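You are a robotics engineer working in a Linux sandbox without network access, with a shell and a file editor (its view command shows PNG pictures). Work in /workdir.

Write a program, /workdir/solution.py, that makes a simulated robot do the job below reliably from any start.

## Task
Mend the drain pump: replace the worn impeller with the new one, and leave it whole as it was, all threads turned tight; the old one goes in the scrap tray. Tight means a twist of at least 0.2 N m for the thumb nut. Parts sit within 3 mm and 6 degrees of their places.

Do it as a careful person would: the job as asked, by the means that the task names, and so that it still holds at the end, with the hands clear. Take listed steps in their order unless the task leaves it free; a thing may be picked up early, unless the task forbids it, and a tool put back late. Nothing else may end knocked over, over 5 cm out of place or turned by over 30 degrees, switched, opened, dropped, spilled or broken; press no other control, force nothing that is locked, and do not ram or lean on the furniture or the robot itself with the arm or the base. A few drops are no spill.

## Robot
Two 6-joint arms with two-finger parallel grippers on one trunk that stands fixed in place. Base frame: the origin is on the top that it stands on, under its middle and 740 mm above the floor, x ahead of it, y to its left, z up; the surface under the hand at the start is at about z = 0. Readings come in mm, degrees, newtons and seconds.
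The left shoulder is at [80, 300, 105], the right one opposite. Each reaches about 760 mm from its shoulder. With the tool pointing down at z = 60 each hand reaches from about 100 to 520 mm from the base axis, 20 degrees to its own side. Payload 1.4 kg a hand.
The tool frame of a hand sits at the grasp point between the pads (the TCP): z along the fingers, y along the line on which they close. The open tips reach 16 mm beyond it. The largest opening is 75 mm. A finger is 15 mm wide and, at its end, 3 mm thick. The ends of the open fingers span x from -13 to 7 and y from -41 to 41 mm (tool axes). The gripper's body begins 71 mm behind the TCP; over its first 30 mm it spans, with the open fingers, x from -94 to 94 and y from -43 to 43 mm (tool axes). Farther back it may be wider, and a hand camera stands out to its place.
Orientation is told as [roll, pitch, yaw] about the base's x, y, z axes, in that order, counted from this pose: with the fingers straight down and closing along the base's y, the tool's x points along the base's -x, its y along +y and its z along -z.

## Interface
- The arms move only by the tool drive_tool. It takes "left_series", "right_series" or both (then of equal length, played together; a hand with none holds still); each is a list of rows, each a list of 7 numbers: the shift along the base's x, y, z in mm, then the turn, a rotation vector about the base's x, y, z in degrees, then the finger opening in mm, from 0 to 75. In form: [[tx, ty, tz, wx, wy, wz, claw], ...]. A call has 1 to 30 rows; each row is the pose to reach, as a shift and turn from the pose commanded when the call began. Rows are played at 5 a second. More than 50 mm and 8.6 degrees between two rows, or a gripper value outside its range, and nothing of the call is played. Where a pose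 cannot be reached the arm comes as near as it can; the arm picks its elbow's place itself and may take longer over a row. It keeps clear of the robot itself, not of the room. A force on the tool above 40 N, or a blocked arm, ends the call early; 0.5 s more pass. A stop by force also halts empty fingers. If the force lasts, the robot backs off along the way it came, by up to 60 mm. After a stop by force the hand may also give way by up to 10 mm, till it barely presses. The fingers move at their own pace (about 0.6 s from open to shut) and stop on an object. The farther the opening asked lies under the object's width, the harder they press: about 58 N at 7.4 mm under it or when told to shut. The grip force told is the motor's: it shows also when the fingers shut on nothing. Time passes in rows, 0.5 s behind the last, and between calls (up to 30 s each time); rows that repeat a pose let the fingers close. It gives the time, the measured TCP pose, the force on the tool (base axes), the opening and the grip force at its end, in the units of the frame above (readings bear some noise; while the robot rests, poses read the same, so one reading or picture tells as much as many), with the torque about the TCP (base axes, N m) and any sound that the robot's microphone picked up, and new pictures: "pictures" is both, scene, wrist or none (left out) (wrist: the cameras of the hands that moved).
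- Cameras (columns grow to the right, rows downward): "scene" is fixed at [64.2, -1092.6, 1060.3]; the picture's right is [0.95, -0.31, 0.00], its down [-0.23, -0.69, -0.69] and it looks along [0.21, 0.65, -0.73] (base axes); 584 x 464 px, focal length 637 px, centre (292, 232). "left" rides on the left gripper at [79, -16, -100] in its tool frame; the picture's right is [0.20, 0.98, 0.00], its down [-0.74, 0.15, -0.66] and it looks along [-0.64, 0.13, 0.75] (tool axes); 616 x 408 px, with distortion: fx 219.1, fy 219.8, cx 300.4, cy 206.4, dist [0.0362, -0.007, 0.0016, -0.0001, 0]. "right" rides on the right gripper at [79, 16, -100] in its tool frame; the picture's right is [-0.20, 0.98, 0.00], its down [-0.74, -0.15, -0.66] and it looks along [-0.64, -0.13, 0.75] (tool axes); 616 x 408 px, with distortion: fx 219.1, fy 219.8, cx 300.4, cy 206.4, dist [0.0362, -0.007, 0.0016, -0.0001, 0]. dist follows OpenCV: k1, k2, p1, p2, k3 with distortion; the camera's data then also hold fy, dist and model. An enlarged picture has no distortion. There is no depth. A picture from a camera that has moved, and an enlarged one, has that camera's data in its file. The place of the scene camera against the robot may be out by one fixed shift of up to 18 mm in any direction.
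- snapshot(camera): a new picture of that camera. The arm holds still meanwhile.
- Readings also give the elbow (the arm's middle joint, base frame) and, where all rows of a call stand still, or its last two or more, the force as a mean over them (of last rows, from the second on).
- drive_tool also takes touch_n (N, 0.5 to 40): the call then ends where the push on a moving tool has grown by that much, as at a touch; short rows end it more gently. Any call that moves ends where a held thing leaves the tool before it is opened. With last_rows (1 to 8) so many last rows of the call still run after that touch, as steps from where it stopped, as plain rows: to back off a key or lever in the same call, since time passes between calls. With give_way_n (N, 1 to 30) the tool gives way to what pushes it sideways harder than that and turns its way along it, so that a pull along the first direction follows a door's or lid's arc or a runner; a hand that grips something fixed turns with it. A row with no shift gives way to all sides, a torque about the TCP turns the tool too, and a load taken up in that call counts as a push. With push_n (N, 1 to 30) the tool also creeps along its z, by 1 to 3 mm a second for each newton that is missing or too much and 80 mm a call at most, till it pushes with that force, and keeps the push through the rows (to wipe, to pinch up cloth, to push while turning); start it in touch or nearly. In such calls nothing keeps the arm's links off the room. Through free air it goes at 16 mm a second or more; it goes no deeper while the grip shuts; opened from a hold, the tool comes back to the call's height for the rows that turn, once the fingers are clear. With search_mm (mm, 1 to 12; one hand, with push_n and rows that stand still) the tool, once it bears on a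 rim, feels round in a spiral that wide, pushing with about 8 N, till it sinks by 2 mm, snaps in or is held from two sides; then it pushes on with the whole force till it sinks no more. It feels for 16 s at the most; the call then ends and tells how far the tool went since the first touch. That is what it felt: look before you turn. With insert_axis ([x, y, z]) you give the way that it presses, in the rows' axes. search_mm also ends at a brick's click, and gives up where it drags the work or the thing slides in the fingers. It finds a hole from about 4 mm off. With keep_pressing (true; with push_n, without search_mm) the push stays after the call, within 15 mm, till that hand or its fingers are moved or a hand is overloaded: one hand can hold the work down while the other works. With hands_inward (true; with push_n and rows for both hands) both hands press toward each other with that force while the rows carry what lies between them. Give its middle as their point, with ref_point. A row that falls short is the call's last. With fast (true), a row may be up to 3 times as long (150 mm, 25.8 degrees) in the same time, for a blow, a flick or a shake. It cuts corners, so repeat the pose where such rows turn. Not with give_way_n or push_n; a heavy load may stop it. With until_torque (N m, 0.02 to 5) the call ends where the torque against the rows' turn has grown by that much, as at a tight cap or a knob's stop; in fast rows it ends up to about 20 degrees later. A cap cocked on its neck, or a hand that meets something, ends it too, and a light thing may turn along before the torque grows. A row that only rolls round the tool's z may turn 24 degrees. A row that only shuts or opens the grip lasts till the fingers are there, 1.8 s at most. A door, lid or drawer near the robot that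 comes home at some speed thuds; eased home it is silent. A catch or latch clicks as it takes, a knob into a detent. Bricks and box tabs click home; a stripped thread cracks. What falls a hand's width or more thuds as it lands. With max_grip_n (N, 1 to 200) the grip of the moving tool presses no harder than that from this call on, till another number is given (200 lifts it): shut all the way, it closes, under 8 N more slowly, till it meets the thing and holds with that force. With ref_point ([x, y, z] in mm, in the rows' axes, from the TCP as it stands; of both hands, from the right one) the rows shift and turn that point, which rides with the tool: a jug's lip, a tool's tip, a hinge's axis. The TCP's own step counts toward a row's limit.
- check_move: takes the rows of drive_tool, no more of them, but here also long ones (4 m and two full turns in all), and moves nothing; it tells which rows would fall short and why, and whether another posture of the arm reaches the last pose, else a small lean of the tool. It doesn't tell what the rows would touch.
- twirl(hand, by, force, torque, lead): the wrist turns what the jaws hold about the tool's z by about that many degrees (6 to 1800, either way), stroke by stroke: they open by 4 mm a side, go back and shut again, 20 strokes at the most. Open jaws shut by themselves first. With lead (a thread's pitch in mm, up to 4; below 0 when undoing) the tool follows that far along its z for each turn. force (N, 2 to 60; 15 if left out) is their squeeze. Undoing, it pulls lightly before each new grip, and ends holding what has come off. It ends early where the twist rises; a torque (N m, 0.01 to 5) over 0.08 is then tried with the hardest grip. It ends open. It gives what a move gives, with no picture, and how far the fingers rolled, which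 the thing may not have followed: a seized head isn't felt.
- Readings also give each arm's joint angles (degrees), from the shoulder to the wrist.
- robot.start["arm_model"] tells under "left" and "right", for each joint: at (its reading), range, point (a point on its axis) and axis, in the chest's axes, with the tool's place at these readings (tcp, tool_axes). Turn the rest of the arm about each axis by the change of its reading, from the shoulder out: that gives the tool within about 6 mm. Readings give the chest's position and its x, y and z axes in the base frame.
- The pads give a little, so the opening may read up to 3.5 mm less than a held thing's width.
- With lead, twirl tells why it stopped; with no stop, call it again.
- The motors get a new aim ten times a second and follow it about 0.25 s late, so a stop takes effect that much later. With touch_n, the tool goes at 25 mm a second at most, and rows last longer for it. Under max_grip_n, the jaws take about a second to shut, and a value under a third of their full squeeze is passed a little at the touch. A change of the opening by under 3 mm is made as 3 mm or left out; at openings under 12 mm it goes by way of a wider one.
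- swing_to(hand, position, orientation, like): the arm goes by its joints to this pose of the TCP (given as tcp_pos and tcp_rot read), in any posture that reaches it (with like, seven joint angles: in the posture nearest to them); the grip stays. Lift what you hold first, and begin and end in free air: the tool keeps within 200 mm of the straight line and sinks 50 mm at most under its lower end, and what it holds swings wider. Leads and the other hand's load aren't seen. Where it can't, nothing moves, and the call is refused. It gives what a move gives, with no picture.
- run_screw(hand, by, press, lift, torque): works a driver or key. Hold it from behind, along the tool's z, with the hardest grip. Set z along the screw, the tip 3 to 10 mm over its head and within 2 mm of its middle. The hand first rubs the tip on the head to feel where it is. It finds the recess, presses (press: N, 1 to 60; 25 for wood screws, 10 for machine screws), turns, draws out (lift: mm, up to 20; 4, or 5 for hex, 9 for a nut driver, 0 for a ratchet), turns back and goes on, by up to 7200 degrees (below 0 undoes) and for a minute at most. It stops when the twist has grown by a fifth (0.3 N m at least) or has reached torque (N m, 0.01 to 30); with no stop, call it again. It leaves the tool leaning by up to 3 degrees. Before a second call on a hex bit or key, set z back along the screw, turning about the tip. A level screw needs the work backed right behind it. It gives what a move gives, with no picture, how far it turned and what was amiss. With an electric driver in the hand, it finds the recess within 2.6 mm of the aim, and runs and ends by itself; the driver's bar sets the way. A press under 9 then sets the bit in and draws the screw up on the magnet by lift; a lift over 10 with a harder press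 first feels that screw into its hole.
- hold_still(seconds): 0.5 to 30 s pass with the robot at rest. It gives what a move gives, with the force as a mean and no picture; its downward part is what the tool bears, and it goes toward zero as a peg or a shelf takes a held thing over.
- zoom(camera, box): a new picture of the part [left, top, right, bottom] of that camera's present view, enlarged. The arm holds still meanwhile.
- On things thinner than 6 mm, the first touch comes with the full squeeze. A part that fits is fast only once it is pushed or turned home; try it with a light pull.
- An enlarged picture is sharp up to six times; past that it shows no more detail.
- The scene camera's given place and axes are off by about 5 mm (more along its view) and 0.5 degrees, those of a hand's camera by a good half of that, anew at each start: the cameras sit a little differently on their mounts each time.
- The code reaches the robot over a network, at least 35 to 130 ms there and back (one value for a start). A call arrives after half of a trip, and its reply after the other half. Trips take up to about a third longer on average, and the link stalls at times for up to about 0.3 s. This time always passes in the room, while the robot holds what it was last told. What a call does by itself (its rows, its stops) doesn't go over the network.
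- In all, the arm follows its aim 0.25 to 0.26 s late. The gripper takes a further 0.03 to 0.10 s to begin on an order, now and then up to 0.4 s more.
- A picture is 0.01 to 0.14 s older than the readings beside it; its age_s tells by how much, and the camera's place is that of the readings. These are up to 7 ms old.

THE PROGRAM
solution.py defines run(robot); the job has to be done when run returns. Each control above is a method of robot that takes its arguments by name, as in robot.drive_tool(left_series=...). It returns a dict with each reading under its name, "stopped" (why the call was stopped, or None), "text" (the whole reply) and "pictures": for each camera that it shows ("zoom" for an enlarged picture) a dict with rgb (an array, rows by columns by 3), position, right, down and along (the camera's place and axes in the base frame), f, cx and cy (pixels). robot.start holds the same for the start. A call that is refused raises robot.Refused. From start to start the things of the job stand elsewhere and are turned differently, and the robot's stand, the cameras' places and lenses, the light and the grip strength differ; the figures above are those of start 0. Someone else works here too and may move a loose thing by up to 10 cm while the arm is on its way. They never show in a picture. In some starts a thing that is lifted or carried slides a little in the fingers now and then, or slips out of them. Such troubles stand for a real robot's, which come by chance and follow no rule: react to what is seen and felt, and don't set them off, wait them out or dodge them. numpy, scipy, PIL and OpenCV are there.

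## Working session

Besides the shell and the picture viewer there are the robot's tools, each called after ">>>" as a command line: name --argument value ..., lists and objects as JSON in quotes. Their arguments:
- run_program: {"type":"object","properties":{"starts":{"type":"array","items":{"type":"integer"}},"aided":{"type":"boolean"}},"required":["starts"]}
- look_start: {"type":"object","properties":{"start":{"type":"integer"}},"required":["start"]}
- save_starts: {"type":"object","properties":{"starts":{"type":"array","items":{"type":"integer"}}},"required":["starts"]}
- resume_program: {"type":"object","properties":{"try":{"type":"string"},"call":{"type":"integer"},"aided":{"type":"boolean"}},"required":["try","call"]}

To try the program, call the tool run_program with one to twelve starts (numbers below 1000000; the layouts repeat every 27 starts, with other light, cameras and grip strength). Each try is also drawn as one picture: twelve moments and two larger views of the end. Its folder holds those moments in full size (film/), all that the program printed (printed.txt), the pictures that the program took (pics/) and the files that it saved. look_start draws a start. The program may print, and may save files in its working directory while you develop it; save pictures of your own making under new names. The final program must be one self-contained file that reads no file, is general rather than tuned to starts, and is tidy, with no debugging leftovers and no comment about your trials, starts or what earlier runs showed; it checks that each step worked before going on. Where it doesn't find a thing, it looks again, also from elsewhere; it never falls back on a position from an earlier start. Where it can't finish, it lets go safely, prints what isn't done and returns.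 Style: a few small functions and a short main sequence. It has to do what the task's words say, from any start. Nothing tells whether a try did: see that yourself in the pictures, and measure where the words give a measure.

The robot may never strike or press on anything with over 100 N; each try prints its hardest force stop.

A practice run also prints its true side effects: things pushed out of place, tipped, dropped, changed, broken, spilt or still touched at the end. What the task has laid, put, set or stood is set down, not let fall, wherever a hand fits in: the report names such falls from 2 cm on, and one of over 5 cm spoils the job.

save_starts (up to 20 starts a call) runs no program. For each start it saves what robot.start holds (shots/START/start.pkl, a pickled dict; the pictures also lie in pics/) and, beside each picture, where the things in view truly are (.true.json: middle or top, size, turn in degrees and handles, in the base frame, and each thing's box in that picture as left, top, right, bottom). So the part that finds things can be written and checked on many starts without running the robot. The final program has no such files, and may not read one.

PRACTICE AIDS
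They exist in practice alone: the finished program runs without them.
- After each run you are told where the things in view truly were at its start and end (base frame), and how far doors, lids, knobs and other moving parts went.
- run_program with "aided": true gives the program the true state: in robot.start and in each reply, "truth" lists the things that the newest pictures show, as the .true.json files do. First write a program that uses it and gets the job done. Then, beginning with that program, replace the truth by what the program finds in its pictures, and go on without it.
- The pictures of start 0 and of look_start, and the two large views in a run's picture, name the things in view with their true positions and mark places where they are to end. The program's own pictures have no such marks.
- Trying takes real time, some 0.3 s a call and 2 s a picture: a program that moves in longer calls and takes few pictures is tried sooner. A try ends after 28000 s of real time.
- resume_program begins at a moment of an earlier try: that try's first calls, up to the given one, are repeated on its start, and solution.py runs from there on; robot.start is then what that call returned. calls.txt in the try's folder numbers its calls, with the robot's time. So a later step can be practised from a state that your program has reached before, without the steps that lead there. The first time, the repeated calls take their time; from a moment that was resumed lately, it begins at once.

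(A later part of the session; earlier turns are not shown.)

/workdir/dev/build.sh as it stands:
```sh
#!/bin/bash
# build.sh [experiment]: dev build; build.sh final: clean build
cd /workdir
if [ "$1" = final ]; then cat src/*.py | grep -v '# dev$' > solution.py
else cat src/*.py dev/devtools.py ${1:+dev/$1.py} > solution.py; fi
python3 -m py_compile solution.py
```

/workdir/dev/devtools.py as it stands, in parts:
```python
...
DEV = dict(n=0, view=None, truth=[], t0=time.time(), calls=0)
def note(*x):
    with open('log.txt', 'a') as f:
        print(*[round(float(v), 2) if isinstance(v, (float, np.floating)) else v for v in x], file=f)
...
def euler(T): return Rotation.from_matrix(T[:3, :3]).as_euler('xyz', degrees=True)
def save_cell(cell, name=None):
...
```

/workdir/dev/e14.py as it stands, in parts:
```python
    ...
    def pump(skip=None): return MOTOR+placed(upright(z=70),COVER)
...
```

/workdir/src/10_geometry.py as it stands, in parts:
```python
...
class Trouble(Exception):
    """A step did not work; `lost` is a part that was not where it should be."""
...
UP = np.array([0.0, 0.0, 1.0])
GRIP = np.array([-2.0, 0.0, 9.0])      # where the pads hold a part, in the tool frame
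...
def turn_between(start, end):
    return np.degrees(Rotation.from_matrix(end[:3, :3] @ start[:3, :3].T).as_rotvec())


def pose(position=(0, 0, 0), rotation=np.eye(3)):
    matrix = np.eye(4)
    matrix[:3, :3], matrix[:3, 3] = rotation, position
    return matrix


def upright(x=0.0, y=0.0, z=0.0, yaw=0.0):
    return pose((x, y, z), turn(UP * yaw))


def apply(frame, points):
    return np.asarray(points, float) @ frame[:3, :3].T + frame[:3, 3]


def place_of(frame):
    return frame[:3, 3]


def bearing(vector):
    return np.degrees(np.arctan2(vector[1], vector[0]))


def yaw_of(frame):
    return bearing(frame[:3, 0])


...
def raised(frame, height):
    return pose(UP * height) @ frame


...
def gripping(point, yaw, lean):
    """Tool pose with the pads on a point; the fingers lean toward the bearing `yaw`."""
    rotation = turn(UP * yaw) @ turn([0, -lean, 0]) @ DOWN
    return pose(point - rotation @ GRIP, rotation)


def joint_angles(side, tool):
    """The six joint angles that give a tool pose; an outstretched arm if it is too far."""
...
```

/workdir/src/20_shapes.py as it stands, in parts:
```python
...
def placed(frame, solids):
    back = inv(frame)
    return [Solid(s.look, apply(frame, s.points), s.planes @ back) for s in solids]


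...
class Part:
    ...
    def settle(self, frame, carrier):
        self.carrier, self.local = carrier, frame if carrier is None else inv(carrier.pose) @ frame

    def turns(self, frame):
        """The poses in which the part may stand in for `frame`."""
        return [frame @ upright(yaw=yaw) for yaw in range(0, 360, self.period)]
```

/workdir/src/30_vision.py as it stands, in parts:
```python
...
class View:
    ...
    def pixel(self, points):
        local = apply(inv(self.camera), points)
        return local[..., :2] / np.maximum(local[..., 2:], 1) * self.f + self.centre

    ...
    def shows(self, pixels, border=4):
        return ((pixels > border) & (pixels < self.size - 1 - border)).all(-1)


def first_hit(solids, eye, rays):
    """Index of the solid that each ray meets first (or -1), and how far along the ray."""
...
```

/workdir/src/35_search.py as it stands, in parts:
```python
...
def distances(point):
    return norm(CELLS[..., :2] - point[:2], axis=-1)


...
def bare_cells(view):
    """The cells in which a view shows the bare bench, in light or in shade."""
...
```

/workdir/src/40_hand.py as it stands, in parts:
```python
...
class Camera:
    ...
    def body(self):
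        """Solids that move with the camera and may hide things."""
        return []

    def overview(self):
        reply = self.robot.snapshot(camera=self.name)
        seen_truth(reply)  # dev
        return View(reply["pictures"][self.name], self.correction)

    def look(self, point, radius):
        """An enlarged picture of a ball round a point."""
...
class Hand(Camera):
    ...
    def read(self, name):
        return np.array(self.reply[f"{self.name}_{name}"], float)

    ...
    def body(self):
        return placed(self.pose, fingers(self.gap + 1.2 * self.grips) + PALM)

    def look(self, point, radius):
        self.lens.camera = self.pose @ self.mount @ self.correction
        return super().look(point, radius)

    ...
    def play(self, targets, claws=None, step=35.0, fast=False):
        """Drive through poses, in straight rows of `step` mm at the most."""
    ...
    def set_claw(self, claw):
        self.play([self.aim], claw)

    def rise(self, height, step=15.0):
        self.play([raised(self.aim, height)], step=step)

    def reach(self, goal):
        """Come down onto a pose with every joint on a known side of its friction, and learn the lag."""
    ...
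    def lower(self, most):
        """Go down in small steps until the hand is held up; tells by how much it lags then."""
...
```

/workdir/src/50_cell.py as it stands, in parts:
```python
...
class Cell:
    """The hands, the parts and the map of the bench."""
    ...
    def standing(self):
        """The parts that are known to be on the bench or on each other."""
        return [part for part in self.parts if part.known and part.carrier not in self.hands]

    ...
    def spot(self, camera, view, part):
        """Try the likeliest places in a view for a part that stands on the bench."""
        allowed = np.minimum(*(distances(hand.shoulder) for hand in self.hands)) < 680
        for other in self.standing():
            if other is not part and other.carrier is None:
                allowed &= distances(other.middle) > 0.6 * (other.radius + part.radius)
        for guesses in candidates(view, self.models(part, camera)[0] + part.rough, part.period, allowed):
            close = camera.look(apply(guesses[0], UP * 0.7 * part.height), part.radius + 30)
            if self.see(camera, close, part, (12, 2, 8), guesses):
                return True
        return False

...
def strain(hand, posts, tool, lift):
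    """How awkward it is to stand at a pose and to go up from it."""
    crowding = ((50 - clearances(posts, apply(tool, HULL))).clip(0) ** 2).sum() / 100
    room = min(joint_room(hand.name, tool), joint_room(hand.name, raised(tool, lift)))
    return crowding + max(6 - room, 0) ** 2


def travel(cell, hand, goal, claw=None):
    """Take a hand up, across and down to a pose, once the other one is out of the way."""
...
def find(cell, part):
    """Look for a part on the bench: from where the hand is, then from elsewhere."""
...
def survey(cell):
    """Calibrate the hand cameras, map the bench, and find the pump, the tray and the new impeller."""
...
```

View /tmp/m5.png

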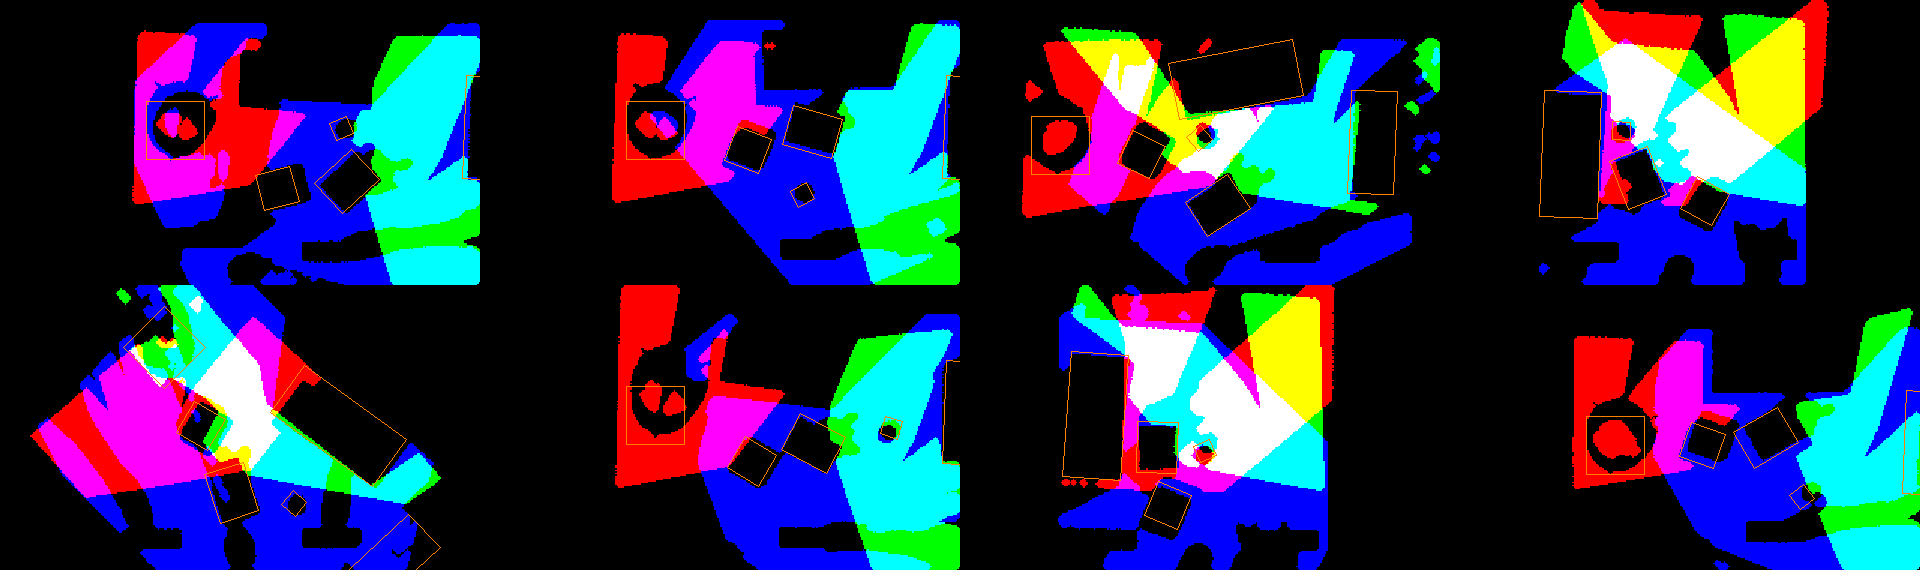

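```bash
cd /workdir && cat > src/60_carry.py <<'EOF'
# ---------------------------------------------------------------- taking, setting down and fitting

def sight(cell, hand, base, slack, *parts):
    """From one close picture, correct the pose of `base` and of parts that are on or above it."""
    middle = np.mean([part.middle for part in (base, *parts)], 0)
    view = hand.look(middle, max(norm(part.middle - middle) + 0.8 * part.radius for part in (base, *parts)) + slack + 5)
    if not cell.see(hand, view, base, (slack, 2, min(slack / 2, 5))):
        raise Trouble(f"the {base.name} is not where it was", base)
    for part in parts:
        if not any(cell.see(hand, view, part, doubt) for doubt in ((2, 1.5, 2), (6, 8, 8))):
            raise Trouble(f"the {part.name} is not where it should be", part)


def sight_part(cell, hand, part, slack):
    if isinstance(part.carrier, Part):
        sight(cell, hand, part.carrier, slack, part)
    else:
        sight(cell, hand, part, slack)


def line_up(hand, look, goal, tolerance):
    """Look and move by turns until the hand stands at the pose that `goal` gives."""
    for attempt in range(10):
        look(5 if attempt else 18)
        miss = apply(goal(), GRIP) - apply(hand.pose, GRIP)
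        turned = norm(turn_between(hand.pose, goal()))
        note("  miss", miss, turned, hand.sag * 10)  # dev
        if max(norm(miss[:2]), abs(miss[2]) / 2, turned / 1.3) < tolerance * (1 + 0.15 * attempt):
            return
        hand.reach(goal())
    raise Trouble("the hand does not come to rest where it should")


def plan_grip(cell, part, target):
    """The hand, and its pose in the part's frame, that best serve both to take and to deliver it."""
    options = []
    for hand, lean in itertools.product(cell.hands, (10, 18, 26, 34)):
        posts, grips = cell.posts(hand), [gripping(UP * part.grip, yaw, lean) for yaw in range(0, 360, 15)]
        taking, giving = ([effort(hand, posts, frame @ grip, part.entry + 15) for grip in grips]
                          for frame in (part.pose, target))
        stride = part.period // 15
        options += [(taking[i] + min(giving[i % stride::stride]) + (lean / 15) ** 2 + 3 * (hand is not cell.busy),
                     hand, grip) for i, grip in enumerate(grips)]
    note(" plan", part.name, min(option[0] for option in options))  # dev
    return min(options, key=lambda option: option[0])[1:]


def effort(hand, posts, tool, lift):
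    return strain(hand, posts, tool, lift) + (joint_angles(hand.name, tool)[5] / 50) ** 2


def best_turn(cell, part, target):
    """Of the ways in which a held part may stand at a target, the easiest, in the target's frame."""
    hand, posts = part.carrier, cell.posts(part.carrier)
    return min(part.turns(np.eye(4)), key=lambda way: effort(hand, posts, target @ way @ inv(part.local), part.entry + 15))


def straddle(cell, hand, part, grip, claw):
    """Bring the open fingers down on both sides of a part."""
    above = part.height - part.grip + 10
    travel(cell, hand, raised(grip(), above + 30), claw)
    line_up(hand, lambda slack: sight_part(cell, hand, part, slack), lambda: raised(grip(), above), 1.3)
    hand.rise(apply(grip(), GRIP)[2] - apply(hand.pose, GRIP)[2], step=7)


def take(cell, part, target):
    hand, grip = plan_grip(cell, part, target)
    straddle(cell, hand, part, lambda: part.pose @ grip, part.width + 16)
    sight_part(cell, hand, part, 4)
    hand.set_claw(part.width - 5)
    if not hand.grips or abs(hand.gap - part.width) > 3.5:
        raise Trouble(f"the fingers missed the {part.name}", part)
    resting = part.carrier
    part.settle(part.pose, hand)
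    for _ in range(int(part.entry / 10) + 2 if resting is cell.pump else 1):
        hand.rise(10, step=5)
        note("  lift", (hand.aim - hand.pose)[2, 3])  # dev
        if (hand.aim - hand.pose)[2, 3] > 14 + abs(hand.sag).sum() * 3:
            hand.rise(-10)
            let_go(part, resting)
            raise Trouble(f"the {part.name} does not come off")


def let_go(part, support):
    hand = part.carrier
    part.settle(part.pose, support)
    hand.set_claw(part.width + 16)
    hand.rise(part.height - part.grip + 25, step=8)


def parking_spot(cell, hand, part):
    """A pose on the bare bench near the pump, with room for the hand and within its easy reach."""
    free = cell.bare.copy()
    for other in cell.standing():
        if other is not part:
            free &= distances(other.middle) > other.radius + (40 if other.rough else 0)
    room = distance_transform_edt(free) * CELL - part.radius
    cost = (distances(cell.pump.middle) + 4 * (abs(distances(hand.shoulder) - 300) - 70).clip(0)
            + 3 * (60 - room).clip(0) + 1000 * (room < 25))
    return upright(*CELLS[np.unravel_index(cost.argmin(), cost.shape)])


def check_bare(cell, hand, part, spot):
    """Make sure that nothing has come to lie where a part is to be set down."""
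    view, near = hand.overview(), distances(place_of(spot)) < part.radius + 8
    eye, solids = place_of(view.camera), hand.body() + placed(part.pose, part.model)
    open_to_view = np.zeros_like(near)
    open_to_view[near] = (first_hit(solids, eye, CELLS[near] - eye)[0] < 0) & view.shows(view.pixel(CELLS[near]))
    covered = binary_opening(open_to_view & ~bare_cells(view), iterations=2)
    note("  covered", covered.sum(), open_to_view.sum(), near.sum())  # dev
    if covered.any():
        cell.bare &= ~covered
        raise Trouble(f"something lies where the {part.name} was to go")


def put_down(cell, part, support, target):
    """Lower a held part onto the pose that `target` gives, until it stands, and let it go."""
    hand, way = part.carrier, best_turn(cell, part, target())
    travel(cell, hand, raised(target() @ way @ inv(part.local), 50))
    if support:
        sight(cell, hand, support, 18, part)
    else:
        sight(cell, hand, part, 4)
        check_bare(cell, hand, part, target())
    hand.reach(raised(target() @ way @ inv(part.local), 16))
    held_up = hand.lower(40)
    if held_up < 5:
        raise Trouble(f"the {part.name} found nothing to stand on")
    hand.rise(held_up - 2)
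    let_go(part, support)
    sight_part(cell, hand, part, 8)


def height_over_seat(cell, part):
    return (inv(cell.pump.pose @ part.seat) @ part.pose)[2, 3]


def put_on_pump(cell, part, rests_at):
    """Thread a held part onto its studs or shaft, until it is at most `rests_at` over its seat."""
    hand, seat = part.carrier, part.seat @ best_turn(cell, part, cell.pump.pose @ part.seat)

    def goal():
        return cell.pump.pose @ raised(seat, part.entry + 4) @ inv(part.local)

    travel(cell, hand, raised(goal(), 25))
    line_up(hand, lambda slack: sight(cell, hand, cell.pump, slack, part), goal, 0.6)
    held_up = hand.lower(part.entry + 20)
    sight(cell, hand, cell.pump, 4, part)
    note("  inserted", held_up, place_of(inv(cell.pump.pose @ seat) @ part.pose), euler(inv(cell.pump.pose @ seat) @ part.pose))  # dev
    if height_over_seat(cell, part) > rests_at:
        raise Trouble(f"the {part.name} does not go home")
    hand.rise(held_up - 2)
    let_go(part, cell.pump)
    sight(cell, hand, cell.pump, 4, part)
    note("  released", place_of(inv(cell.pump.pose @ seat) @ part.pose), euler(inv(cell.pump.pose @ seat) @ part.pose))  # dev


EOF
cat > src/70_nuts.py <<'EOF'
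# ---------------------------------------------------------------- turning the nuts

PITCH, THREAD = 1.0, 6.0  # mm a turn; height over the seat at which a nut leaves its thread
OPEN, LIGHT, FIRM = 38.0, 22.5, 10.0  # finger openings asked for at a nut
TWIST = 0.32  # N m, beyond the joints' friction


def plan_strokes(cell, nut):
    """The hand, its lean and the yaws (in the pump's frame) between which it best turns a nut."""
    options = []
    for hand, lean in itertools.product(cell.hands, (10, 15, 20, 25)):
        posts = cell.posts(hand)
        yaws = bearing(nut.middle - hand.shoulder) - yaw_of(cell.pump.pose) + np.arange(-110, 111, 10)
        strains = [strain(hand, posts, cell.pump.pose @ nut.seat_grip(yaw, lean), 20) for yaw in yaws]
        options += [(max(strains[i - 1:j + 2]) + 500 / (j - i) + (lean / 10) ** 2, hand, lean, yaws[i], yaws[j])
                    for i, j in itertools.combinations(range(1, len(yaws) - 1), 2) if j - i >= 6]
    note(" strokes", [round(float(v)) for v in min(options, key=lambda option: option[0])[::2]])  # dev
    return min(options, key=lambda option: option[0])[1:]


class Strokes:
    """A hand at a nut that turns it stroke by stroke; `way` is 1 to undo it and -1 to do it up."""

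    def __init__(self, cell, nut, way):
        self.cell, self.nut, self.way, self.offset = cell, nut, way, np.zeros(3)
        self.hand, self.lean, *ends = plan_strokes(cell, nut)
        self.start, self.sweep = ends[way < 0], ends[1] - ends[0]
        self.friction = []
        straddle(cell, self.hand, nut, lambda: self.grip(0), OPEN)
        self.offset = place_of(self.hand.aim) - place_of(self.hand.pose)
        self.go_back(0)
        self.correct(0.8)

    def grip(self, angle, press=0.0):
        """The tool's pose on the nut, so many degrees into a stroke."""
        point = place_of(self.nut.local) + UP * (self.nut.grip + self.way * PITCH * angle / 360 - press)
        return pose(self.offset) @ self.cell.pump.pose @ gripping(point, self.start + self.way * angle, self.lean)

    def twist(self):
        return -self.way * self.hand.read("ft_torque")[2]

    def way_back(self, angle):
        """Back to the start of the stroke and a little beyond, so that the joints' friction is taken up."""
        return [self.grip(a) for a in (angle, *np.linspace(angle, -10, 2 + int(angle / 20))[1:], 0)]

    def go_back(self, angle):
        self.hand.play(self.way_back(angle), OPEN, fast=True)

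    def correct(self, gain=0.4):
        """See where the nut is now, and centre the next stroke on it."""
        sight_part(self.cell, self.hand, self.nut, 4)
        miss = apply(self.grip(0), GRIP) - self.offset - apply(self.hand.pose, GRIP)
        self.offset = self.offset + gain * miss
        self.height = height_over_seat(self.cell, self.nut)
        self.friction.append(self.twist())
        note("  stroke", self.height, miss, self.twist(), int(time.time() - DEV['t0']))  # dev

    def quick(self, claw, press=0.0):
        forth = [self.grip(a, press) for a in (*np.linspace(0, self.sweep, 1 + int(np.ceil(self.sweep / 20))), self.sweep)]
        back = self.way_back(self.sweep)
        self.hand.play([self.grip(0)] + forth + back, [OPEN] + [claw] * len(forth) + [OPEN] * len(back), fast=True)
        self.nut.local = raised(self.nut.local, self.way * PITCH * self.sweep / 360)
        self.correct()

    def creep(self, angles, claw, limit, press=0.0):
        """Turn in steps until the twist has grown to a limit; gives the last angle and the twist."""
        self.hand.set_claw(claw)
        for angle in angles:
            self.hand.play([self.grip(angle, press)] * 2, fast=True)
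            twist = self.twist() - np.median(self.friction)
            note("   creep", angle, twist, turn_between(self.hand.aim, self.hand.pose)[2], self.hand.read("force"))  # dev
            if twist > limit:
                break
        return angle, twist

    def careful(self):
        """A stroke that stops where the nut meets its seat, and then tightens; gives the twist."""
        angle, twist = self.creep(np.arange(12, self.sweep, 12), LIGHT, 0.13)
        if twist > 0.13:
            angle, twist = self.creep(angle + np.arange(0, 21, 2.5), FIRM, TWIST, press=8)
            self.hand.play([self.grip(angle - 2)])
        self.hand.set_claw(OPEN)
        self.go_back(angle)
        self.correct()
        return twist

    def leave(self):
        self.hand.rise(30, step=8)


def unscrew(cell, nut):
    strokes = Strokes(cell, nut, 1)
    heights = [strokes.height]
    while len(heights) < 2 or strokes.height < THREAD and heights[-1] - heights[max(len(heights) - 4, 0)] > 0.3 * (len(heights) > 3) - 9 * (len(heights) <= 3):
        strokes.quick(LIGHT)
        heights.append(strokes.height)
    strokes.leave()
    if strokes.height < THREAD - 1:
        raise Trouble("a thumb nut does not turn")


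def screw_tight(cell, nut):
    strokes = Strokes(cell, nut, -1)
    for _ in range(int(4500 / strokes.sweep)):
        if strokes.height > 0.5 + PITCH * strokes.sweep / 360:
            strokes.quick(LIGHT, press=3 * (strokes.height > THREAD - 1))
        elif strokes.careful() > TWIST:
            strokes.leave()
            return
    raise Trouble("a thumb nut does not get tight")


EOF
cat > src/80_main.py <<'EOF'
# ---------------------------------------------------------------- the job

def park(cell, part):
    """Take a part off the pump and stand it on the bench."""
    if part.carrier is cell.pump and part in cell.nuts:
        unscrew(cell, part)
    if part.carrier not in cell.hands:
        take(cell, part, parking_spot(cell, cell.busy, part))
    spot = parking_spot(cell, part.carrier, part)
    put_down(cell, part, None, lambda: spot)


def scrap(cell, part):
    def floor():
        return raised(cell.tray.pose, 4)

    if part.carrier not in cell.hands:
        take(cell, part, floor())
    put_down(cell, part, cell.tray, floor)


def mount(cell, part):
    """Put a part on the pump, and do it up if it is a nut."""
    if part.carrier not in (*cell.hands, cell.pump):
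        take(cell, part, cell.pump.pose @ part.seat)
    if part.carrier in cell.hands:
        put_on_pump(cell, part, THREAD + 2.5 if part in cell.nuts else 1.5)
    if part in cell.nuts:
        screw_tight(cell, part)


def recover(cell, lost):
    """Back off after trouble, and find out where things are."""
    hand = cell.busy
    held = cell.held(hand)
    if not (held and hand.grips):
        hand.set_claw(max(hand.gap + 10, 45) if hand.gap < 65 else 75)
        lost = held[0] if held else lost
    hand.rise(45)
    if lost and not (lost.carrier is hand and hand.grips):
        find(cell, lost)


def persist(cell, step, part):
    """Do a step; after trouble, recover and try again."""
    for _ in range(6):
        save_cell(cell)  # dev
        note("STEP", step.__name__, part.name, "call", DEV['calls'], int(time.time() - DEV['t0']))  # dev
        try:
            return step(cell, part)
        except Trouble as trouble:
            note("TROUBLE", trouble)  # dev
            recover(cell, trouble.lost)
    raise Trouble(f"could not {step.__name__} the {part.name}")


def steps(cell):
    return ([(park, nut) for nut in cell.nuts] + [(park, cell.cover), (scrap, cell.worn), (mount, cell.new),
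                                                   (mount, cell.cover)] + [(mount, nut) for nut in cell.nuts])


def run(robot):
    cell = Cell(robot)
    cell.new.seat = cell.worn.seat
    survey(cell)
    for step, part in steps(cell):
        persist(cell, step, part)
    travel(cell, cell.busy, cell.busy.home)
EOF
python3 - <<'EOF'
p='src/70_nuts.py'; s=open(p).read()
s=s.replace("cell.pump.pose @ nut.seat_grip(yaw, lean), 20)","cell.pump.pose @ gripping(apply(nut.seat, UP * nut.grip), yaw, lean), 20)\n                  ")
open(p,'w').write(s)
EOF
dev/build.sh e17 && echo built
```

```text
built
```

>>> run_program --starts '[13,10,19,5]' --aided true

```text
start 13: the program ran to its end; ended at 29 s after 29 calls; force stops 0; side effects: none; picture: runs/024_start13/film.png
truly, at the start (base frame, mm): drain pump motor middle [202.0, 23.0, 51.0], turned -162.0 degrees; new impeller middle [167.0, -186.0, 12.0], turned 140.0 degrees; pump cover middle [201.0, 26.0, 96.0], turned -162.0 degrees; thumb nut middle [220.0, -30.0, 99.0], turned -162.0 degrees; thumb nut middle [239.0, 65.0, 99.0], turned -162.0 degrees; thumb nut middle [147.0, 34.0, 99.0], turned -162.0 degrees; pump scrap top [425.0, 126.0, 4.0], turned -120.0 degrees; leaflet middle [425.0, -332.0, 133.0], turned -126.0 degrees; scrap tray middle [425.0, 126.0, 14.0], turned -120.0 degrees; coiled drain hose middle [686.0, 247.0, 39.0], turned -135.0 degrees; tool case middle [-42.0, -495.0, 58.0], turned -47.0 degrees
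truly, at the end (base frame, mm): drain pump motor middle [202.0, 23.0, 51.0], turned -162.0 degrees; new impeller middle [167.0, -186.0, 12.0], turned 140.0 degrees; pump cover middle [201.0, 26.0, 96.0], turned -162.0 degrees; thumb nut middle [220.0, -30.0, 99.0], turned -162.0 degrees; thumb nut middle [239.0, 65.0, 99.0], turned -162.0 degrees; thumb nut middle [147.0, 34.0, 99.0], turned -162.0 degrees; pump scrap top [425.0, 126.0, 4.0], turned -120.0 degrees; leaflet middle [425.0, -332.0, 133.0], turned -126.0 degrees; scrap tray middle [425.0, 126.0, 14.0], turned -120.0 degrees; tool case middle [-42.0, -495.0, 58.0], turned -47.0 degrees

start 10: the program ran to its end; ended at 26 s after 30 calls; force stops 0; side effects: none; picture: runs/024_start10/film.png
truly, at the start (base frame, mm): drain pump motor middle [302.0, 135.0, 51.0], turned 21.0 degrees; new impeller middle [458.0, 190.0, 12.0], turned 178.0 degrees; pump cover middle [304.0, 132.0, 96.0], turned 21.0 degrees; thumb nut middle [282.0, 187.0, 99.0], turned 21.0 degrees; thumb nut middle [267.0, 91.0, 99.0], turned 21.0 degrees; thumb nut middle [358.0, 127.0, 99.0], turned 21.0 degrees; pump scrap top [224.0, -88.0, 4.0], turned -29.0 degrees; leaflet middle [379.0, 359.0, 133.0], turned -2.0 degrees; scrap tray middle [224.0, -88.0, 14.0], turned -29.0 degrees
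truly, at the end (base frame, mm): drain pump motor middle [302.0, 135.0, 51.0], turned 21.0 degrees; new impeller middle [458.0, 190.0, 12.0], turned 178.0 degrees; pump cover middle [304.0, 132.0, 96.0], turned 21.0 degrees; thumb nut middle [282.0, 187.0, 99.0], turned 21.0 degrees; thumb nut middle [267.0, 91.0, 99.0], turned 21.0 degrees; thumb nut middle [358.0, 127.0, 99.0], turned 21.0 degrees; pump scrap top [224.0, -88.0, 4.0], turned -29.0 degrees; leaflet middle [379.0, 359.0, 133.0], turned -2.0 degrees; scrap tray middle [224.0, -88.0, 14.0], turned -29.0 degrees

start 19: the program ran to its end; ended at 24 s after 22 calls; force stops 0; side effects: none; picture: runs/024_start19/film.png
truly, at the start (base frame, mm): drain pump motor middle [345.0, -144.0, 51.0], turned -149.0 degrees; new impeller middle [300.0, 79.0, 12.0], turned 113.0 degrees; pump cover middle [343.0, -141.0, 96.0], turned -149.0 degrees; thumb nut middle [374.0, -192.0, 99.0], turned -149.0 degrees; thumb nut middle [372.0, -95.0, 99.0], turned -149.0 degrees; thumb nut middle [289.0, -145.0, 99.0], turned -149.0 degrees; worn impeller middle [345.0, -144.0, 82.0], turned -149.0 degrees; pump scrap top [567.0, 34.0, 4.0], turned 97.0 degrees; leaflet middle [352.0, -363.0, 133.0], turned -179.0 degrees; scrap tray middle [567.0, 34.0, 14.0], turned 97.0 degrees
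truly, at the end (base frame, mm): drain pump motor middle [345.0, -144.0, 51.0], turned -149.0 degrees; new impeller middle [300.0, 79.0, 12.0], turned 113.0 degrees; pump cover middle [343.0, -141.0, 96.0], turned -149.0 degrees; thumb nut middle [374.0, -192.0, 99.0], turned -149.0 degrees; thumb nut middle [372.0, -95.0, 99.0], turned -149.0 degrees; thumb nut middle [289.0, -145.0, 99.0], turned -149.0 degrees; pump scrap top [567.0, 34.0, 4.0], turned 97.0 degrees; leaflet middle [352.0, -363.0, 133.0], turned -179.0 degrees; scrap tray middle [567.0, 34.0, 14.0], turned 97.0 degrees

start 5: the program ran to its end; ended at 37 s after 33 calls; force stops 0; side effects: none; picture: runs/024_start5/film.png
truly, at the start (base frame, mm): drain pump motor middle [456.0, -314.0, 51.0], turned -106.0 degrees; new impeller middle [245.0, -280.0, 12.0], turned 28.0 degrees; pump cover middle [452.0, -314.0, 96.0], turned -106.0 degrees; thumb nut middle [510.0, -330.0, 99.0], turned -106.0 degrees; thumb nut middle [442.0, -260.0, 99.0], turned -106.0 degrees; thumb nut middle [416.0, -354.0, 99.0], turned -105.0 degrees; pump scrap top [395.0, -99.0, 4.0], turned -111.0 degrees; coiled drain hose middle [460.0, 210.0, 39.0], turned -90.0 degrees; tool case middle [470.0, -830.0, 58.0], turned -2.0 degrees; scrap tray middle [395.0, -99.0, 14.0], turned -111.0 degrees
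truly, at the end (base frame, mm): drain pump motor middle [456.0, -314.0, 51.0], turned -106.0 degrees; new impeller middle [245.0, -280.0, 12.0], turned 28.0 degrees; pump cover middle [452.0, -314.0, 96.0], turned -106.0 degrees; thumb nut middle [510.0, -330.0, 99.0], turned -106.0 degrees; thumb nut middle [442.0, -260.0, 99.0], turned -106.0 degrees; thumb nut middle [416.0, -354.0, 99.0], turned -105.0 degrees; pump scrap top [395.0, -99.0, 4.0], turned -111.0 degrees; coiled drain hose middle [460.0, 210.0, 39.0], turned -90.0 degrees
```

```bash
cd /workdir && for s in 13 10 19 5; do echo "== $s"; grep -v '^    \.' runs/024_start$s/log.txt | cut -c1-170; done; head -12 runs/024_start5/calls.txt | cut -c1-150; tail -2 runs/024_start5/calls.txt | cut -c1-100
```

```text
== 13
 travel left level 90 [270.  296.7 200. ] [ -0.9 -15.1  97.6  82.6  90.    0. ]
calibrate left [ 0.4 -0.1  1.2] 0.93
   candidate [545. 265.   0.] 0.36
   see 2 pump 0.21 [551.8 250.8  10.1] [-0.1  0.4 16.3] (202, 23, 51, -162, 0)
   candidate [590. 225.   0.] 0.32
   see 3 pump 0.39 [593.7 239.6   5.8] [-0.3  0.5 43.1] (202, 23, 51, -162, 0)
   candidate [710. 450.   0.] 0.31
   see 3 pump 0.0 [710. 450.   0.] [ 0.  0. 75.] (202, 23, 51, -162, 0)
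   candidate [405. 130.   0.] 0.74
   see 4 scrap tray 0.84 [411.3 115.2 -11.3] [ 4.5  1.8 57.6] (425, 126, 14, -120, 0)
   candidate [ 445. -115.    0.] 0.56
   see 5 new impeller 0.21 [ 446.6 -121.7   11. ] [ 0.1  0.1 15.5] (167, -186, 12, 140, 0)
   candidate [495. 565.   0.] 0.47
   see 6 new impeller 0.09 [498.9 563.   -1. ] [ 0.3 -0.  49.7] (167, -186, 12, 140, 0)
   candidate [685. 315.   0.] 0.44
   see 7 new impeller 0.26 [686.  306.1  -0.1] [ 0.   0.2 15.8] (167, -186, 12, 140, 0)
 travel left level 90 [225.5 170.7 200. ] [-38.  -15.1  97.6  82.6  90.   -0. ]
calibrate left [-0.2 -1.   0.2] 0.9
   candidate [195.  30.   0.] 0.5
   see 9 pump 0.91 [188.3  32.7  -4.5] [  -2.4   -2.2 -163.7] (202, 23, 51, -162, 0)
   candidate [ 355. -200.    0.] 0.77
   see 10 new impeller 0.2 [ 359.1 -206.6    8.9] [ 0.5 -0.1 47.6] (167, -186, 12, 140, 0)
   candidate [ 140. -165.    0.] 0.76
   see 11 new impeller 0.97 [ 145.2 -176.    -7.5] [ 2.5  2.  18.2] (167, -186, 12, 140, 0)
 travel left level 90 [270.  296.7 200. ] [ -0.9 -15.1  97.6  82.6  90.    0. ]
 travel right level 90 [ 270.  -296.4  200. ] [  1.  -15.1  97.6  82.6  90.   -0. ]
calibrate right [ 0.5 -0.2  3.2] 0.86
 travel right level 90 [ 225.5 -170.7  200. ] [ 38.  -15.1  97.6  82.6  90.    0. ]
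calibrate right [-0.7  0.1 -0.2] 0.92
 travel right level 90 [ 270.  -296.4  200. ] [  1.  -15.1  97.6  82.6  90.   -0. ]
done 45
== 10
 travel left level 90 [264. 250. 200.] [-13.8 -15.1  97.6  82.6  90.    0. ]
calibrate left [ 4.  -4.2 -8.5] 0.95
   candidate [300. 140.   0.] 0.46
   see 2 pump 0.86 [304.6 134.8   2.2] [ 0.3 -1.1 19.7] (302, 135, 51, 21, 0)
   candidate [275. -75.   0.] 0.36
   see 3 scrap tray 0.03 [282.2 -74.9   2.4] [ 0.1  0.  59.4] (224, -88, 14, -29, 0)
   candidate [220. -45.   0.] 0.31
   see 4 scrap tray 0.21 [227.  -49.2   9.3] [-0.2 -0.1 58.9] (224, -88, 14, -29, 0)
   candidate [460. 185.   0.] 0.77
   see 5 new impeller 0.74 [466.5 183.2   3.4] [ 0.8  0.8 -3.8] (458, 190, 12, 178, 0)
 travel left level 90 [225.5 170.7 200. ] [-38.  -15.1  97.6  82.6  90.   -0. ]
calibrate left [-0.6 -0.  -0.7] 0.93
   candidate [205. -75.   0.] 0.65
   see 7 scrap tray 0.34 [196.2 -86.6  -1.5] [-0.5 -0.6 58.5] (224, -88, 14, -29, 0)
   candidate [ 260. -100.    0.] 0.59
   see 8 scrap tray 0.13 [ 254.6 -108.8    8.7] [-0.2  0.1 58.3] (224, -88, 14, -29, 0)
   candidate [ 190. -135.    0.] 0.51
   see 9 scrap tray 0.22 [ 199.7 -139.6    2. ] [ 0.4  0.6 58.5] (224, -88, 14, -29, 0)
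 travel left level 90 [264. 250. 200.] [-13.8 -15.1  97.6  82.6  90.    0. ]
 travel right level 90 [ 270.  -297.3  200. ] [  0.7 -15.1  97.6  82.6  90.    0. ]
calibrate right [-4.7 -0.2  0.3] 0.94
 travel right level 90 [ 225.5 -170.7  200. ] [ 38.  -15.1  97.6  82.6  90.    0. ]
calibrate right [-0.5  0.3  0.1] 0.88
   candidate [235. -65.   0.] 0.68
   see 12 scrap tray 0.24 [233.8 -70.8  -9.9] [-0.   0.1 58.4] (224, -88, 14, -29, 0)
   candidate [175. -60.   0.] 0.5
   see 13 scrap tray 0.18 [169.6 -67.  -18.8] [-0.4  0.6 55.3] (224, -88, 14, -29, 0)
   candidate [ 240. -125.    0.] 0.5
   see 14 scrap tray 0.23 [ 247.9 -120.9  -14.5] [-0.1  0.7 58.8] (224, -88, 14, -29, 0)
 travel right level 90 [ 270.  -297.3  200. ] [  0.7 -15.1  97.6  82.6  90.    0. ]
   candidate [230. -60.   0.] 0.74
   see 15 scrap tray 0.81 [219.  -82.4  -7.7] [-4.  -0.3 61.7] (224, -88, 14, -29, 0)
done 45
== 19
 travel left level 90 [270.  296.8 200. ] [ -0.9 -15.1  97.6  82.6  90.    0. ]
calibrate left [-1.8 -0.6  4.2] 0.93
   candidate [565.  45.   0.] 0.71
   see 2 scrap tray 0.82 [592.   31.2  -9.4] [-0.3  0.6  8.1] (567, 34, 14, 97, 0)
   candidate [310.  80.   0.] 0.73
   see 3 new impeller 0.85 [309.   76.   -1.1] [ 1.4  1.4 -5.2] (300, 79, 12, 113, 0)
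 travel left level 90 [225.5 170.7 200. ] [-38.  -15.1  97.6  82.6  90.   -0. ]
calibrate left [-0.9  0.3  0.3] 0.94
   candidate [ 350. -140.    0.] 0.4
   see 5 pump 0.69 [ 352.  -143.3    2.2] [  -0.1   -0.4 -147. ] (345, -144, 51, -149, 0)
 travel left level 90 [270.  296.8 200. ] [ -0.9 -15.1  97.6  82.6  90.    0. ]
 travel right level 90 [ 263.8 -249.2  200. ] [ 14.  -15.1  97.6  82.6  90.   -0. ]
calibrate right [3.5 1.7 1.6] 0.83
 travel right level 90 [ 225.5 -170.7  200. ] [ 38.  -15.1  97.6  82.6  90.    0. ]
calibrate right [-0.3  0.4  0.1] 0.91
 travel right level 90 [ 263.8 -249.2  200. ] [ 14.  -15.1  97.6  82.6  90.   -0. ]
done 35
== 5
 travel left level 90 [270.  296.9 200. ] [ -0.9 -15.1  97.6  82.6  90.    0. ]
calibrate left [-2.2  1.6  3.9] 0.72
   candidate [435. 205.   0.] 0.32
   see 2 pump 0.17 [447.4 206.3  -0.3] [  0.3   0.1 135.7] (456, -314, 51, -106, 0)
   candidate [405. -55.   0.] 0.72
   see 3 scrap tray 0.17 [400.4 -53.   -5. ] [-0.1  0.3 65.6] 
   candidate [450. -95.   0.] 0.49
   see 4 scrap tray 0.16 [451.3 -95.8   3.2] [ 0.  -0.1 -1.6] 
   candidate [365. -10.   0.] 0.42
   see 5 scrap tray 0.16 [362.5  -9.   -3.6] [ 0.1  0.4 65. ] 
   candidate [ 565. -165.    0.] 0.79
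   see 6 new impeller 0.2 [ 569.1 -168.3    8.9] [ 0.2  0.1 42.7] (245, -280, 12, 28, 0)
   candidate [410. 155.   0.] 0.58
   see 7 new impeller 0.1 [411.4 160.4  -0.1] [-0.1 -0.2 43.2] (245, -280, 12, 28, 0)
   candidate [ 525. -120.    0.] 0.57
   see 8 new impeller 0.09 [ 523.6 -120.8   -0.6] [-0.1 -0.2 47.8] (245, -280, 12, 28, 0)
 travel left level 90 [225.5 170.7 200. ] [-38.  -15.1  97.6  82.6  90.   -0. ]
calibrate left [0.  0.9 0.3] 0.69
   candidate [450. 210.   0.] 0.31
   see 10 pump 0.17 [452.  214.5   6.6] [ -0.3  -0.8 119. ] (456, -314, 51, -106, 0)
   candidate [405. -60.   0.] 0.58
   see 11 scrap tray 0.32 [409.2 -66.9  -8.6] [ 2.7  0.2 65.9] (395, -99, 14, -111, 0)
   candidate [ 335. -135.    0.] 0.53
   see 12 scrap tray 0.06 [ 341.6 -146.6   17. ] [ 0.4 -0.2 60.4] (395, -99, 14, -111, 0)
   candidate [465. -80.   0.] 0.48
   see 13 scrap tray 0.06 [458.4 -86.2   0. ] [ 0.   0.  69.9] (395, -99, 14, -111, 0)
   candidate [ 230. -250.    0.] 0.84
   see 14 new impeller 0.62 [ 238.1 -270.7  -10.4] [ 0.9 -1.5 45.9] (245, -280, 12, 28, 0)
 travel left level 90 [270.  296.9 200. ] [ -0.9 -15.1  97.6  82.6  90.    0. ]
 travel right level 90 [ 136.2 -495.7  200. ] [-68.7 -15.1  97.6  82.6  90.    0. ]
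calibrate right [ 1.4 -0.7  0.3] 0.83
 travel right level 90 [ 225.5 -170.7  200. ] [ 38.  -15.1  97.6  82.6  90.    0. ]
calibrate right [ 1.6  1.  -0. ] 0.93
   candidate [ 435. -310.    0.] 0.64
   see 17 pump 0.82 [ 450.4 -314.4   -3.6] [  -1.2    0.5 -106.5] (456, -314, 51, -106, 0)
   candidate [385. -95.   0.] 0.7
   see 18 scrap tray 0.85 [402.1 -93.6  -8. ] [ 1.1 -0.  67.8] (395, -99, 14, -111, 0)
 travel right level 90 [ 136.2 -495.7  200. ] [-68.7 -15.1  97.6  82.6  90.    0. ]
done 58
1 1.2 s drive_tool
2 2.9 s drive_tool
3 4.1 s drive_tool
4 7.2 s drive_tool
5 9.2 s drive_tool
6 9.4 s zoom
7 9.5 s snapshot
8 9.8 s zoom
9 11.0 s zoom
10 11.3 s zoom
11 11.6 s zoom
12 11.9 s zoom
32 36.6 s drive_tool
33 36.8 s snapshot
```

```bash
cd /workdir && python3 - <<'EOF'
import re
p='src/50_cell.py'; s=open(p).read()
s=s.replace("(12, 2, 8), guesses)","(max(12, 0.35 * part.radius), 2, 8), guesses)")
open(p,'w').write(s)
p='src/70_nuts.py'; s=open(p).read()
a=s.index('def unscrew'); b=s.index('def screw_tight')
s=s[:a]+'''def unscrew(cell, nut):
    """Turn a nut up to the end of its thread and a good turn beyond."""
    strokes = Strokes(cell, nut, 1)
    first = strokes.height
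    for turned in np.arange(0, 3600, strokes.sweep):
        if strokes.height > THREAD - 0.6:
            break
        strokes.quick(LIGHT - 1.5 * (turned > 300 and strokes.height < first + 0.4))
    else:
        raise Trouble("a thumb nut does not come undone")
    for _ in np.arange(0, 400, strokes.sweep):
        strokes.quick(LIGHT)
    strokes.leave()


'''+s[b:]
open(p,'w').write(s)
p='src/60_carry.py'; s=open(p).read()
a=s.index('    resting = part.carrier'); b=s.index('def let_go')
s=s[:a]+'''    support, before = part.carrier, hand.pose[2, 3]
    part.settle(part.pose, hand)
    hand.rise(6 + 0.025 * norm(part.middle - hand.shoulder), step=4)
    note("  lift", hand.pose[2, 3] - before)  # dev
    if support is cell.pump:
        if hand.pose[2, 3] < before + 2.5:
            hand.rise(-8)
            let_go(part, support)
            raise Trouble(f"the {part.name} does not come off")
        hand.rise(part.entry + 5, step=4)


'''+s[b:]
open(p,'w').write(s)
EOF
dev/build.sh && echo built
```

```text
built
```

>>> run_program --starts '[4,10,19,5]' --aided true

```text
start 4: the program crashed; ended at 837 s after 368 calls; force stops 0; side effects: none; picture: runs/025_start4/film.png
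truly, at the start (base frame, mm): drain pump motor middle [215.0, -66.0, 51.0], turned -72.0 degrees; new impeller middle [215.0, -278.0, 12.0], turned -96.0 degrees; pump cover middle [211.0, -67.0, 96.0], turned -72.0 degrees; thumb nut middle [268.0, -49.0, 99.0], turned -72.0 degrees; thumb nut middle [173.0, -28.0, 99.0], turned -72.0 degrees; thumb nut middle [203.0, -121.0, 99.0], turned -72.0 degrees; pump scrap top [402.0, -202.0, 4.0], turned 113.0 degrees; coiled drain hose middle [460.0, 310.0, 39.0], turned -90.0 degrees; scrap tray middle [402.0, -202.0, 14.0], turned 113.0 degrees; leaflet middle [681.0, -319.0, 133.0], turned -89.0 degrees; tool case middle [470.0, -730.0, 58.0], turned -2.0 degrees
truly, at the end (base frame, mm): drain pump motor middle [216.0, -68.0, 51.0], turned -71.0 degrees; new impeller middle [215.0, -278.0, 12.0], turned -96.0 degrees; pump cover middle [212.0, -69.0, 96.0], turned -71.0 degrees; thumb nut middle [269.0, -50.0, 99.0], turned -71.0 degrees; thumb nut middle [215.0, 112.0, 9.0], turned 82.0 degrees; thumb nut middle [205.0, -123.0, 105.0], turned 30.0 degrees; pump scrap top [402.0, -202.0, 4.0], turned 113.0 degrees; scrap tray middle [402.0, -202.0, 14.0], turned 113.0 degrees; coiled drain hose middle [460.0, 310.0, 39.0], turned -90.0 degrees
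Traceback (most recent call last):
  File "solution.py", line 1094, in persist
    return step(cell, part)
  File "solution.py", line 1050, in park
    unscrew(cell, part)
    ~~~~~~~^^^^^^^^^^^^
  File "solution.py", line 1028, in unscrew
    raise Trouble("a thumb nut does not come undone")
<run_path>.Trouble: a thumb nut does not come undone

During handling of the above exception, another exception occurred:

Traceback (most recent call last):
  File "solution.py", line 1111, in run
    persist(cell, step, part)
    ~~~~~~~^^^^^^^^^^^^^^^^^^
  File "solution.py", line 1097, in persist
    recover(cell, trouble.lost)
    ~~~~~~~^^^^^^^^^^^^^^^^^^^^
  File "solution.py", line 1083, in recover
    hand.rise(45)
    ~~~~~~~~~^^^^
  File "solution.py", line 597, in rise
    self.play([raised(self.aim, height)], step=step)
    ~~~~~~~~~^^^^^^^^^^^^^^^^^^^^^^^^^^^^^^^^^^^^^^^
  File "solution.py", line 591, in play
    self.send(*zip(*rows[first:first + 30]), fast)
    ~~~~~~~~~^^^^^^^^^^^^^^^^^^^^^^^^^^^^^^^^^^^^^
  File "solution.py", line 579, in send
    raise Trouble(f"the {self.name} arm stopped: {self.reply['stopped'] or 'out of reach'}")
<run_path>.Trouble: the right arm stopped: out of reach

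start 10: the program crashed; ended at 418 s after 259 calls; force stops 0; side effects: none; picture: runs/025_start10/film.png
truly, at the start (base frame, mm): drain pump motor middle [302.0, 135.0, 51.0], turned 21.0 degrees; new impeller middle [458.0, 190.0, 12.0], turned 178.0 degrees; pump cover middle [304.0, 132.0, 96.0], turned 21.0 degrees; thumb nut middle [282.0, 187.0, 99.0], turned 21.0 degrees; thumb nut middle [267.0, 91.0, 99.0], turned 21.0 degrees; thumb nut middle [358.0, 127.0, 99.0], turned 21.0 degrees; pump scrap top [224.0, -88.0, 4.0], turned -29.0 degrees; leaflet middle [379.0, 359.0, 133.0], turned -2.0 degrees; scrap tray middle [224.0, -88.0, 14.0], turned -29.0 degrees
truly, at the end (base frame, mm): drain pump motor middle [300.0, 134.0, 51.0], turned 24.0 degrees; new impeller middle [458.0, 190.0, 12.0], turned 178.0 degrees; pump cover middle [302.0, 131.0, 96.0], turned 24.0 degrees; thumb nut middle [136.0, 81.0, 9.0], turned 12.0 degrees; thumb nut middle [268.0, 89.0, 105.0], turned -150.0 degrees; thumb nut middle [356.0, 129.0, 99.0], turned 24.0 degrees; worn impeller middle [300.0, 134.0, 82.0], turned 24.0 degrees; pump scrap top [224.0, -88.0, 4.0], turned -29.0 degrees; scrap tray middle [224.0, -88.0, 14.0], turned -29.0 degrees; leaflet middle [379.0, 359.0, 133.0], turned -2.0 degrees; coiled drain hose middle [-160.0, 110.0, 39.0], turned 0.0 degrees
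Traceback (most recent call last):
  File "solution.py", line 1111, in run
    persist(cell, step, part)
    ~~~~~~~^^^^^^^^^^^^^^^^^^
  File "solution.py", line 1098, in persist
    raise Trouble(f"could not {step.__name__} the {part.name}")
<run_path>.Trouble: could not park the thumb nut

start 19: the program crashed; ended at 565 s after 354 calls; force stops 0; side effects: none; picture: runs/025_start19/film.png
truly, at the start (base frame, mm): drain pump motor middle [345.0, -144.0, 51.0], turned -149.0 degrees; new impeller middle [300.0, 79.0, 12.0], turned 113.0 degrees; pump cover middle [343.0, -141.0, 96.0], turned -149.0 degrees; thumb nut middle [374.0, -192.0, 99.0], turned -149.0 degrees; thumb nut middle [372.0, -95.0, 99.0], turned -149.0 degrees; thumb nut middle [289.0, -145.0, 99.0], turned -149.0 degrees; worn impeller middle [345.0, -144.0, 82.0], turned -149.0 degrees; pump scrap top [567.0, 34.0, 4.0], turned 97.0 degrees; leaflet middle [352.0, -363.0, 133.0], turned -179.0 degrees; scrap tray middle [567.0, 34.0, 14.0], turned 97.0 degrees
truly, at the end (base frame, mm): drain pump motor middle [347.0, -145.0, 51.0], turned -161.0 degrees; new impeller middle [300.0, 79.0, 12.0], turned 113.0 degrees; pump cover middle [345.0, -142.0, 96.0], turned -161.0 degrees; thumb nut middle [366.0, -198.0, 99.0], turned -42.0 degrees; thumb nut middle [184.0, -110.0, 9.0], turned 88.0 degrees; thumb nut middle [292.0, -135.0, 105.0], turned 6.0 degrees; worn impeller middle [347.0, -146.0, 82.0], turned -160.0 degrees; pump scrap top [567.0, 34.0, 4.0], turned 97.0 degrees; leaflet middle [352.0, -363.0, 133.0], turned -179.0 degrees; scrap tray middle [567.0, 34.0, 14.0], turned 97.0 degrees
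Traceback (most recent call last):
  File "solution.py", line 1111, in run
    persist(cell, step, part)
    ~~~~~~~^^^^^^^^^^^^^^^^^^
  File "solution.py", line 1098, in persist
    raise Trouble(f"could not {step.__name__} the {part.name}")
<run_path>.Trouble: could not park the cover

start 5: the program crashed; ended at 824 s after 406 calls; force stops 0; side effects: none; picture: runs/025_start5/film.png
truly, at the start (base frame, mm): drain pump motor middle [456.0, -314.0, 51.0], turned -106.0 degrees; new impeller middle [245.0, -280.0, 12.0], turned 28.0 degrees; pump cover middle [452.0, -314.0, 96.0], turned -106.0 degrees; thumb nut middle [510.0, -330.0, 99.0], turned -106.0 degrees; thumb nut middle [442.0, -260.0, 99.0], turned -106.0 degrees; thumb nut middle [416.0, -354.0, 99.0], turned -105.0 degrees; pump scrap top [395.0, -99.0, 4.0], turned -111.0 degrees; coiled drain hose middle [460.0, 210.0, 39.0], turned -90.0 degrees; tool case middle [470.0, -830.0, 58.0], turned -2.0 degrees; scrap tray middle [395.0, -99.0, 14.0], turned -111.0 degrees
truly, at the end (base frame, mm): drain pump motor middle [444.0, -323.0, 51.0], turned -102.0 degrees; new impeller middle [245.0, -280.0, 12.0], turned 28.0 degrees; pump cover middle [441.0, -321.0, 96.0], turned -102.0 degrees; thumb nut middle [287.0, -376.0, 9.0], turned 172.0 degrees; thumb nut middle [347.0, -462.0, 9.0], turned -35.0 degrees; thumb nut middle [407.0, -365.0, 105.0], turned 69.0 degrees; worn impeller middle [444.0, -322.0, 82.0], turned -102.0 degrees; pump scrap top [395.0, -99.0, 4.0], turned -111.0 degrees; leaflet middle [685.0, -357.0, 133.0], turned -88.0 degrees; coiled drain hose middle [460.0, 210.0, 39.0], turned -90.0 degrees; scrap tray middle [395.0, -99.0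, 14.0], turned -111.0 degrees
Traceback (most recent call last):
  File "solution.py", line 1111, in run
    persist(cell, step, part)
    ~~~~~~~^^^^^^^^^^^^^^^^^^
  File "solution.py", line 1098, in persist
    raise Trouble(f"could not {step.__name__} the {part.name}")
<run_path>.Trouble: could not park the thumb nut
```

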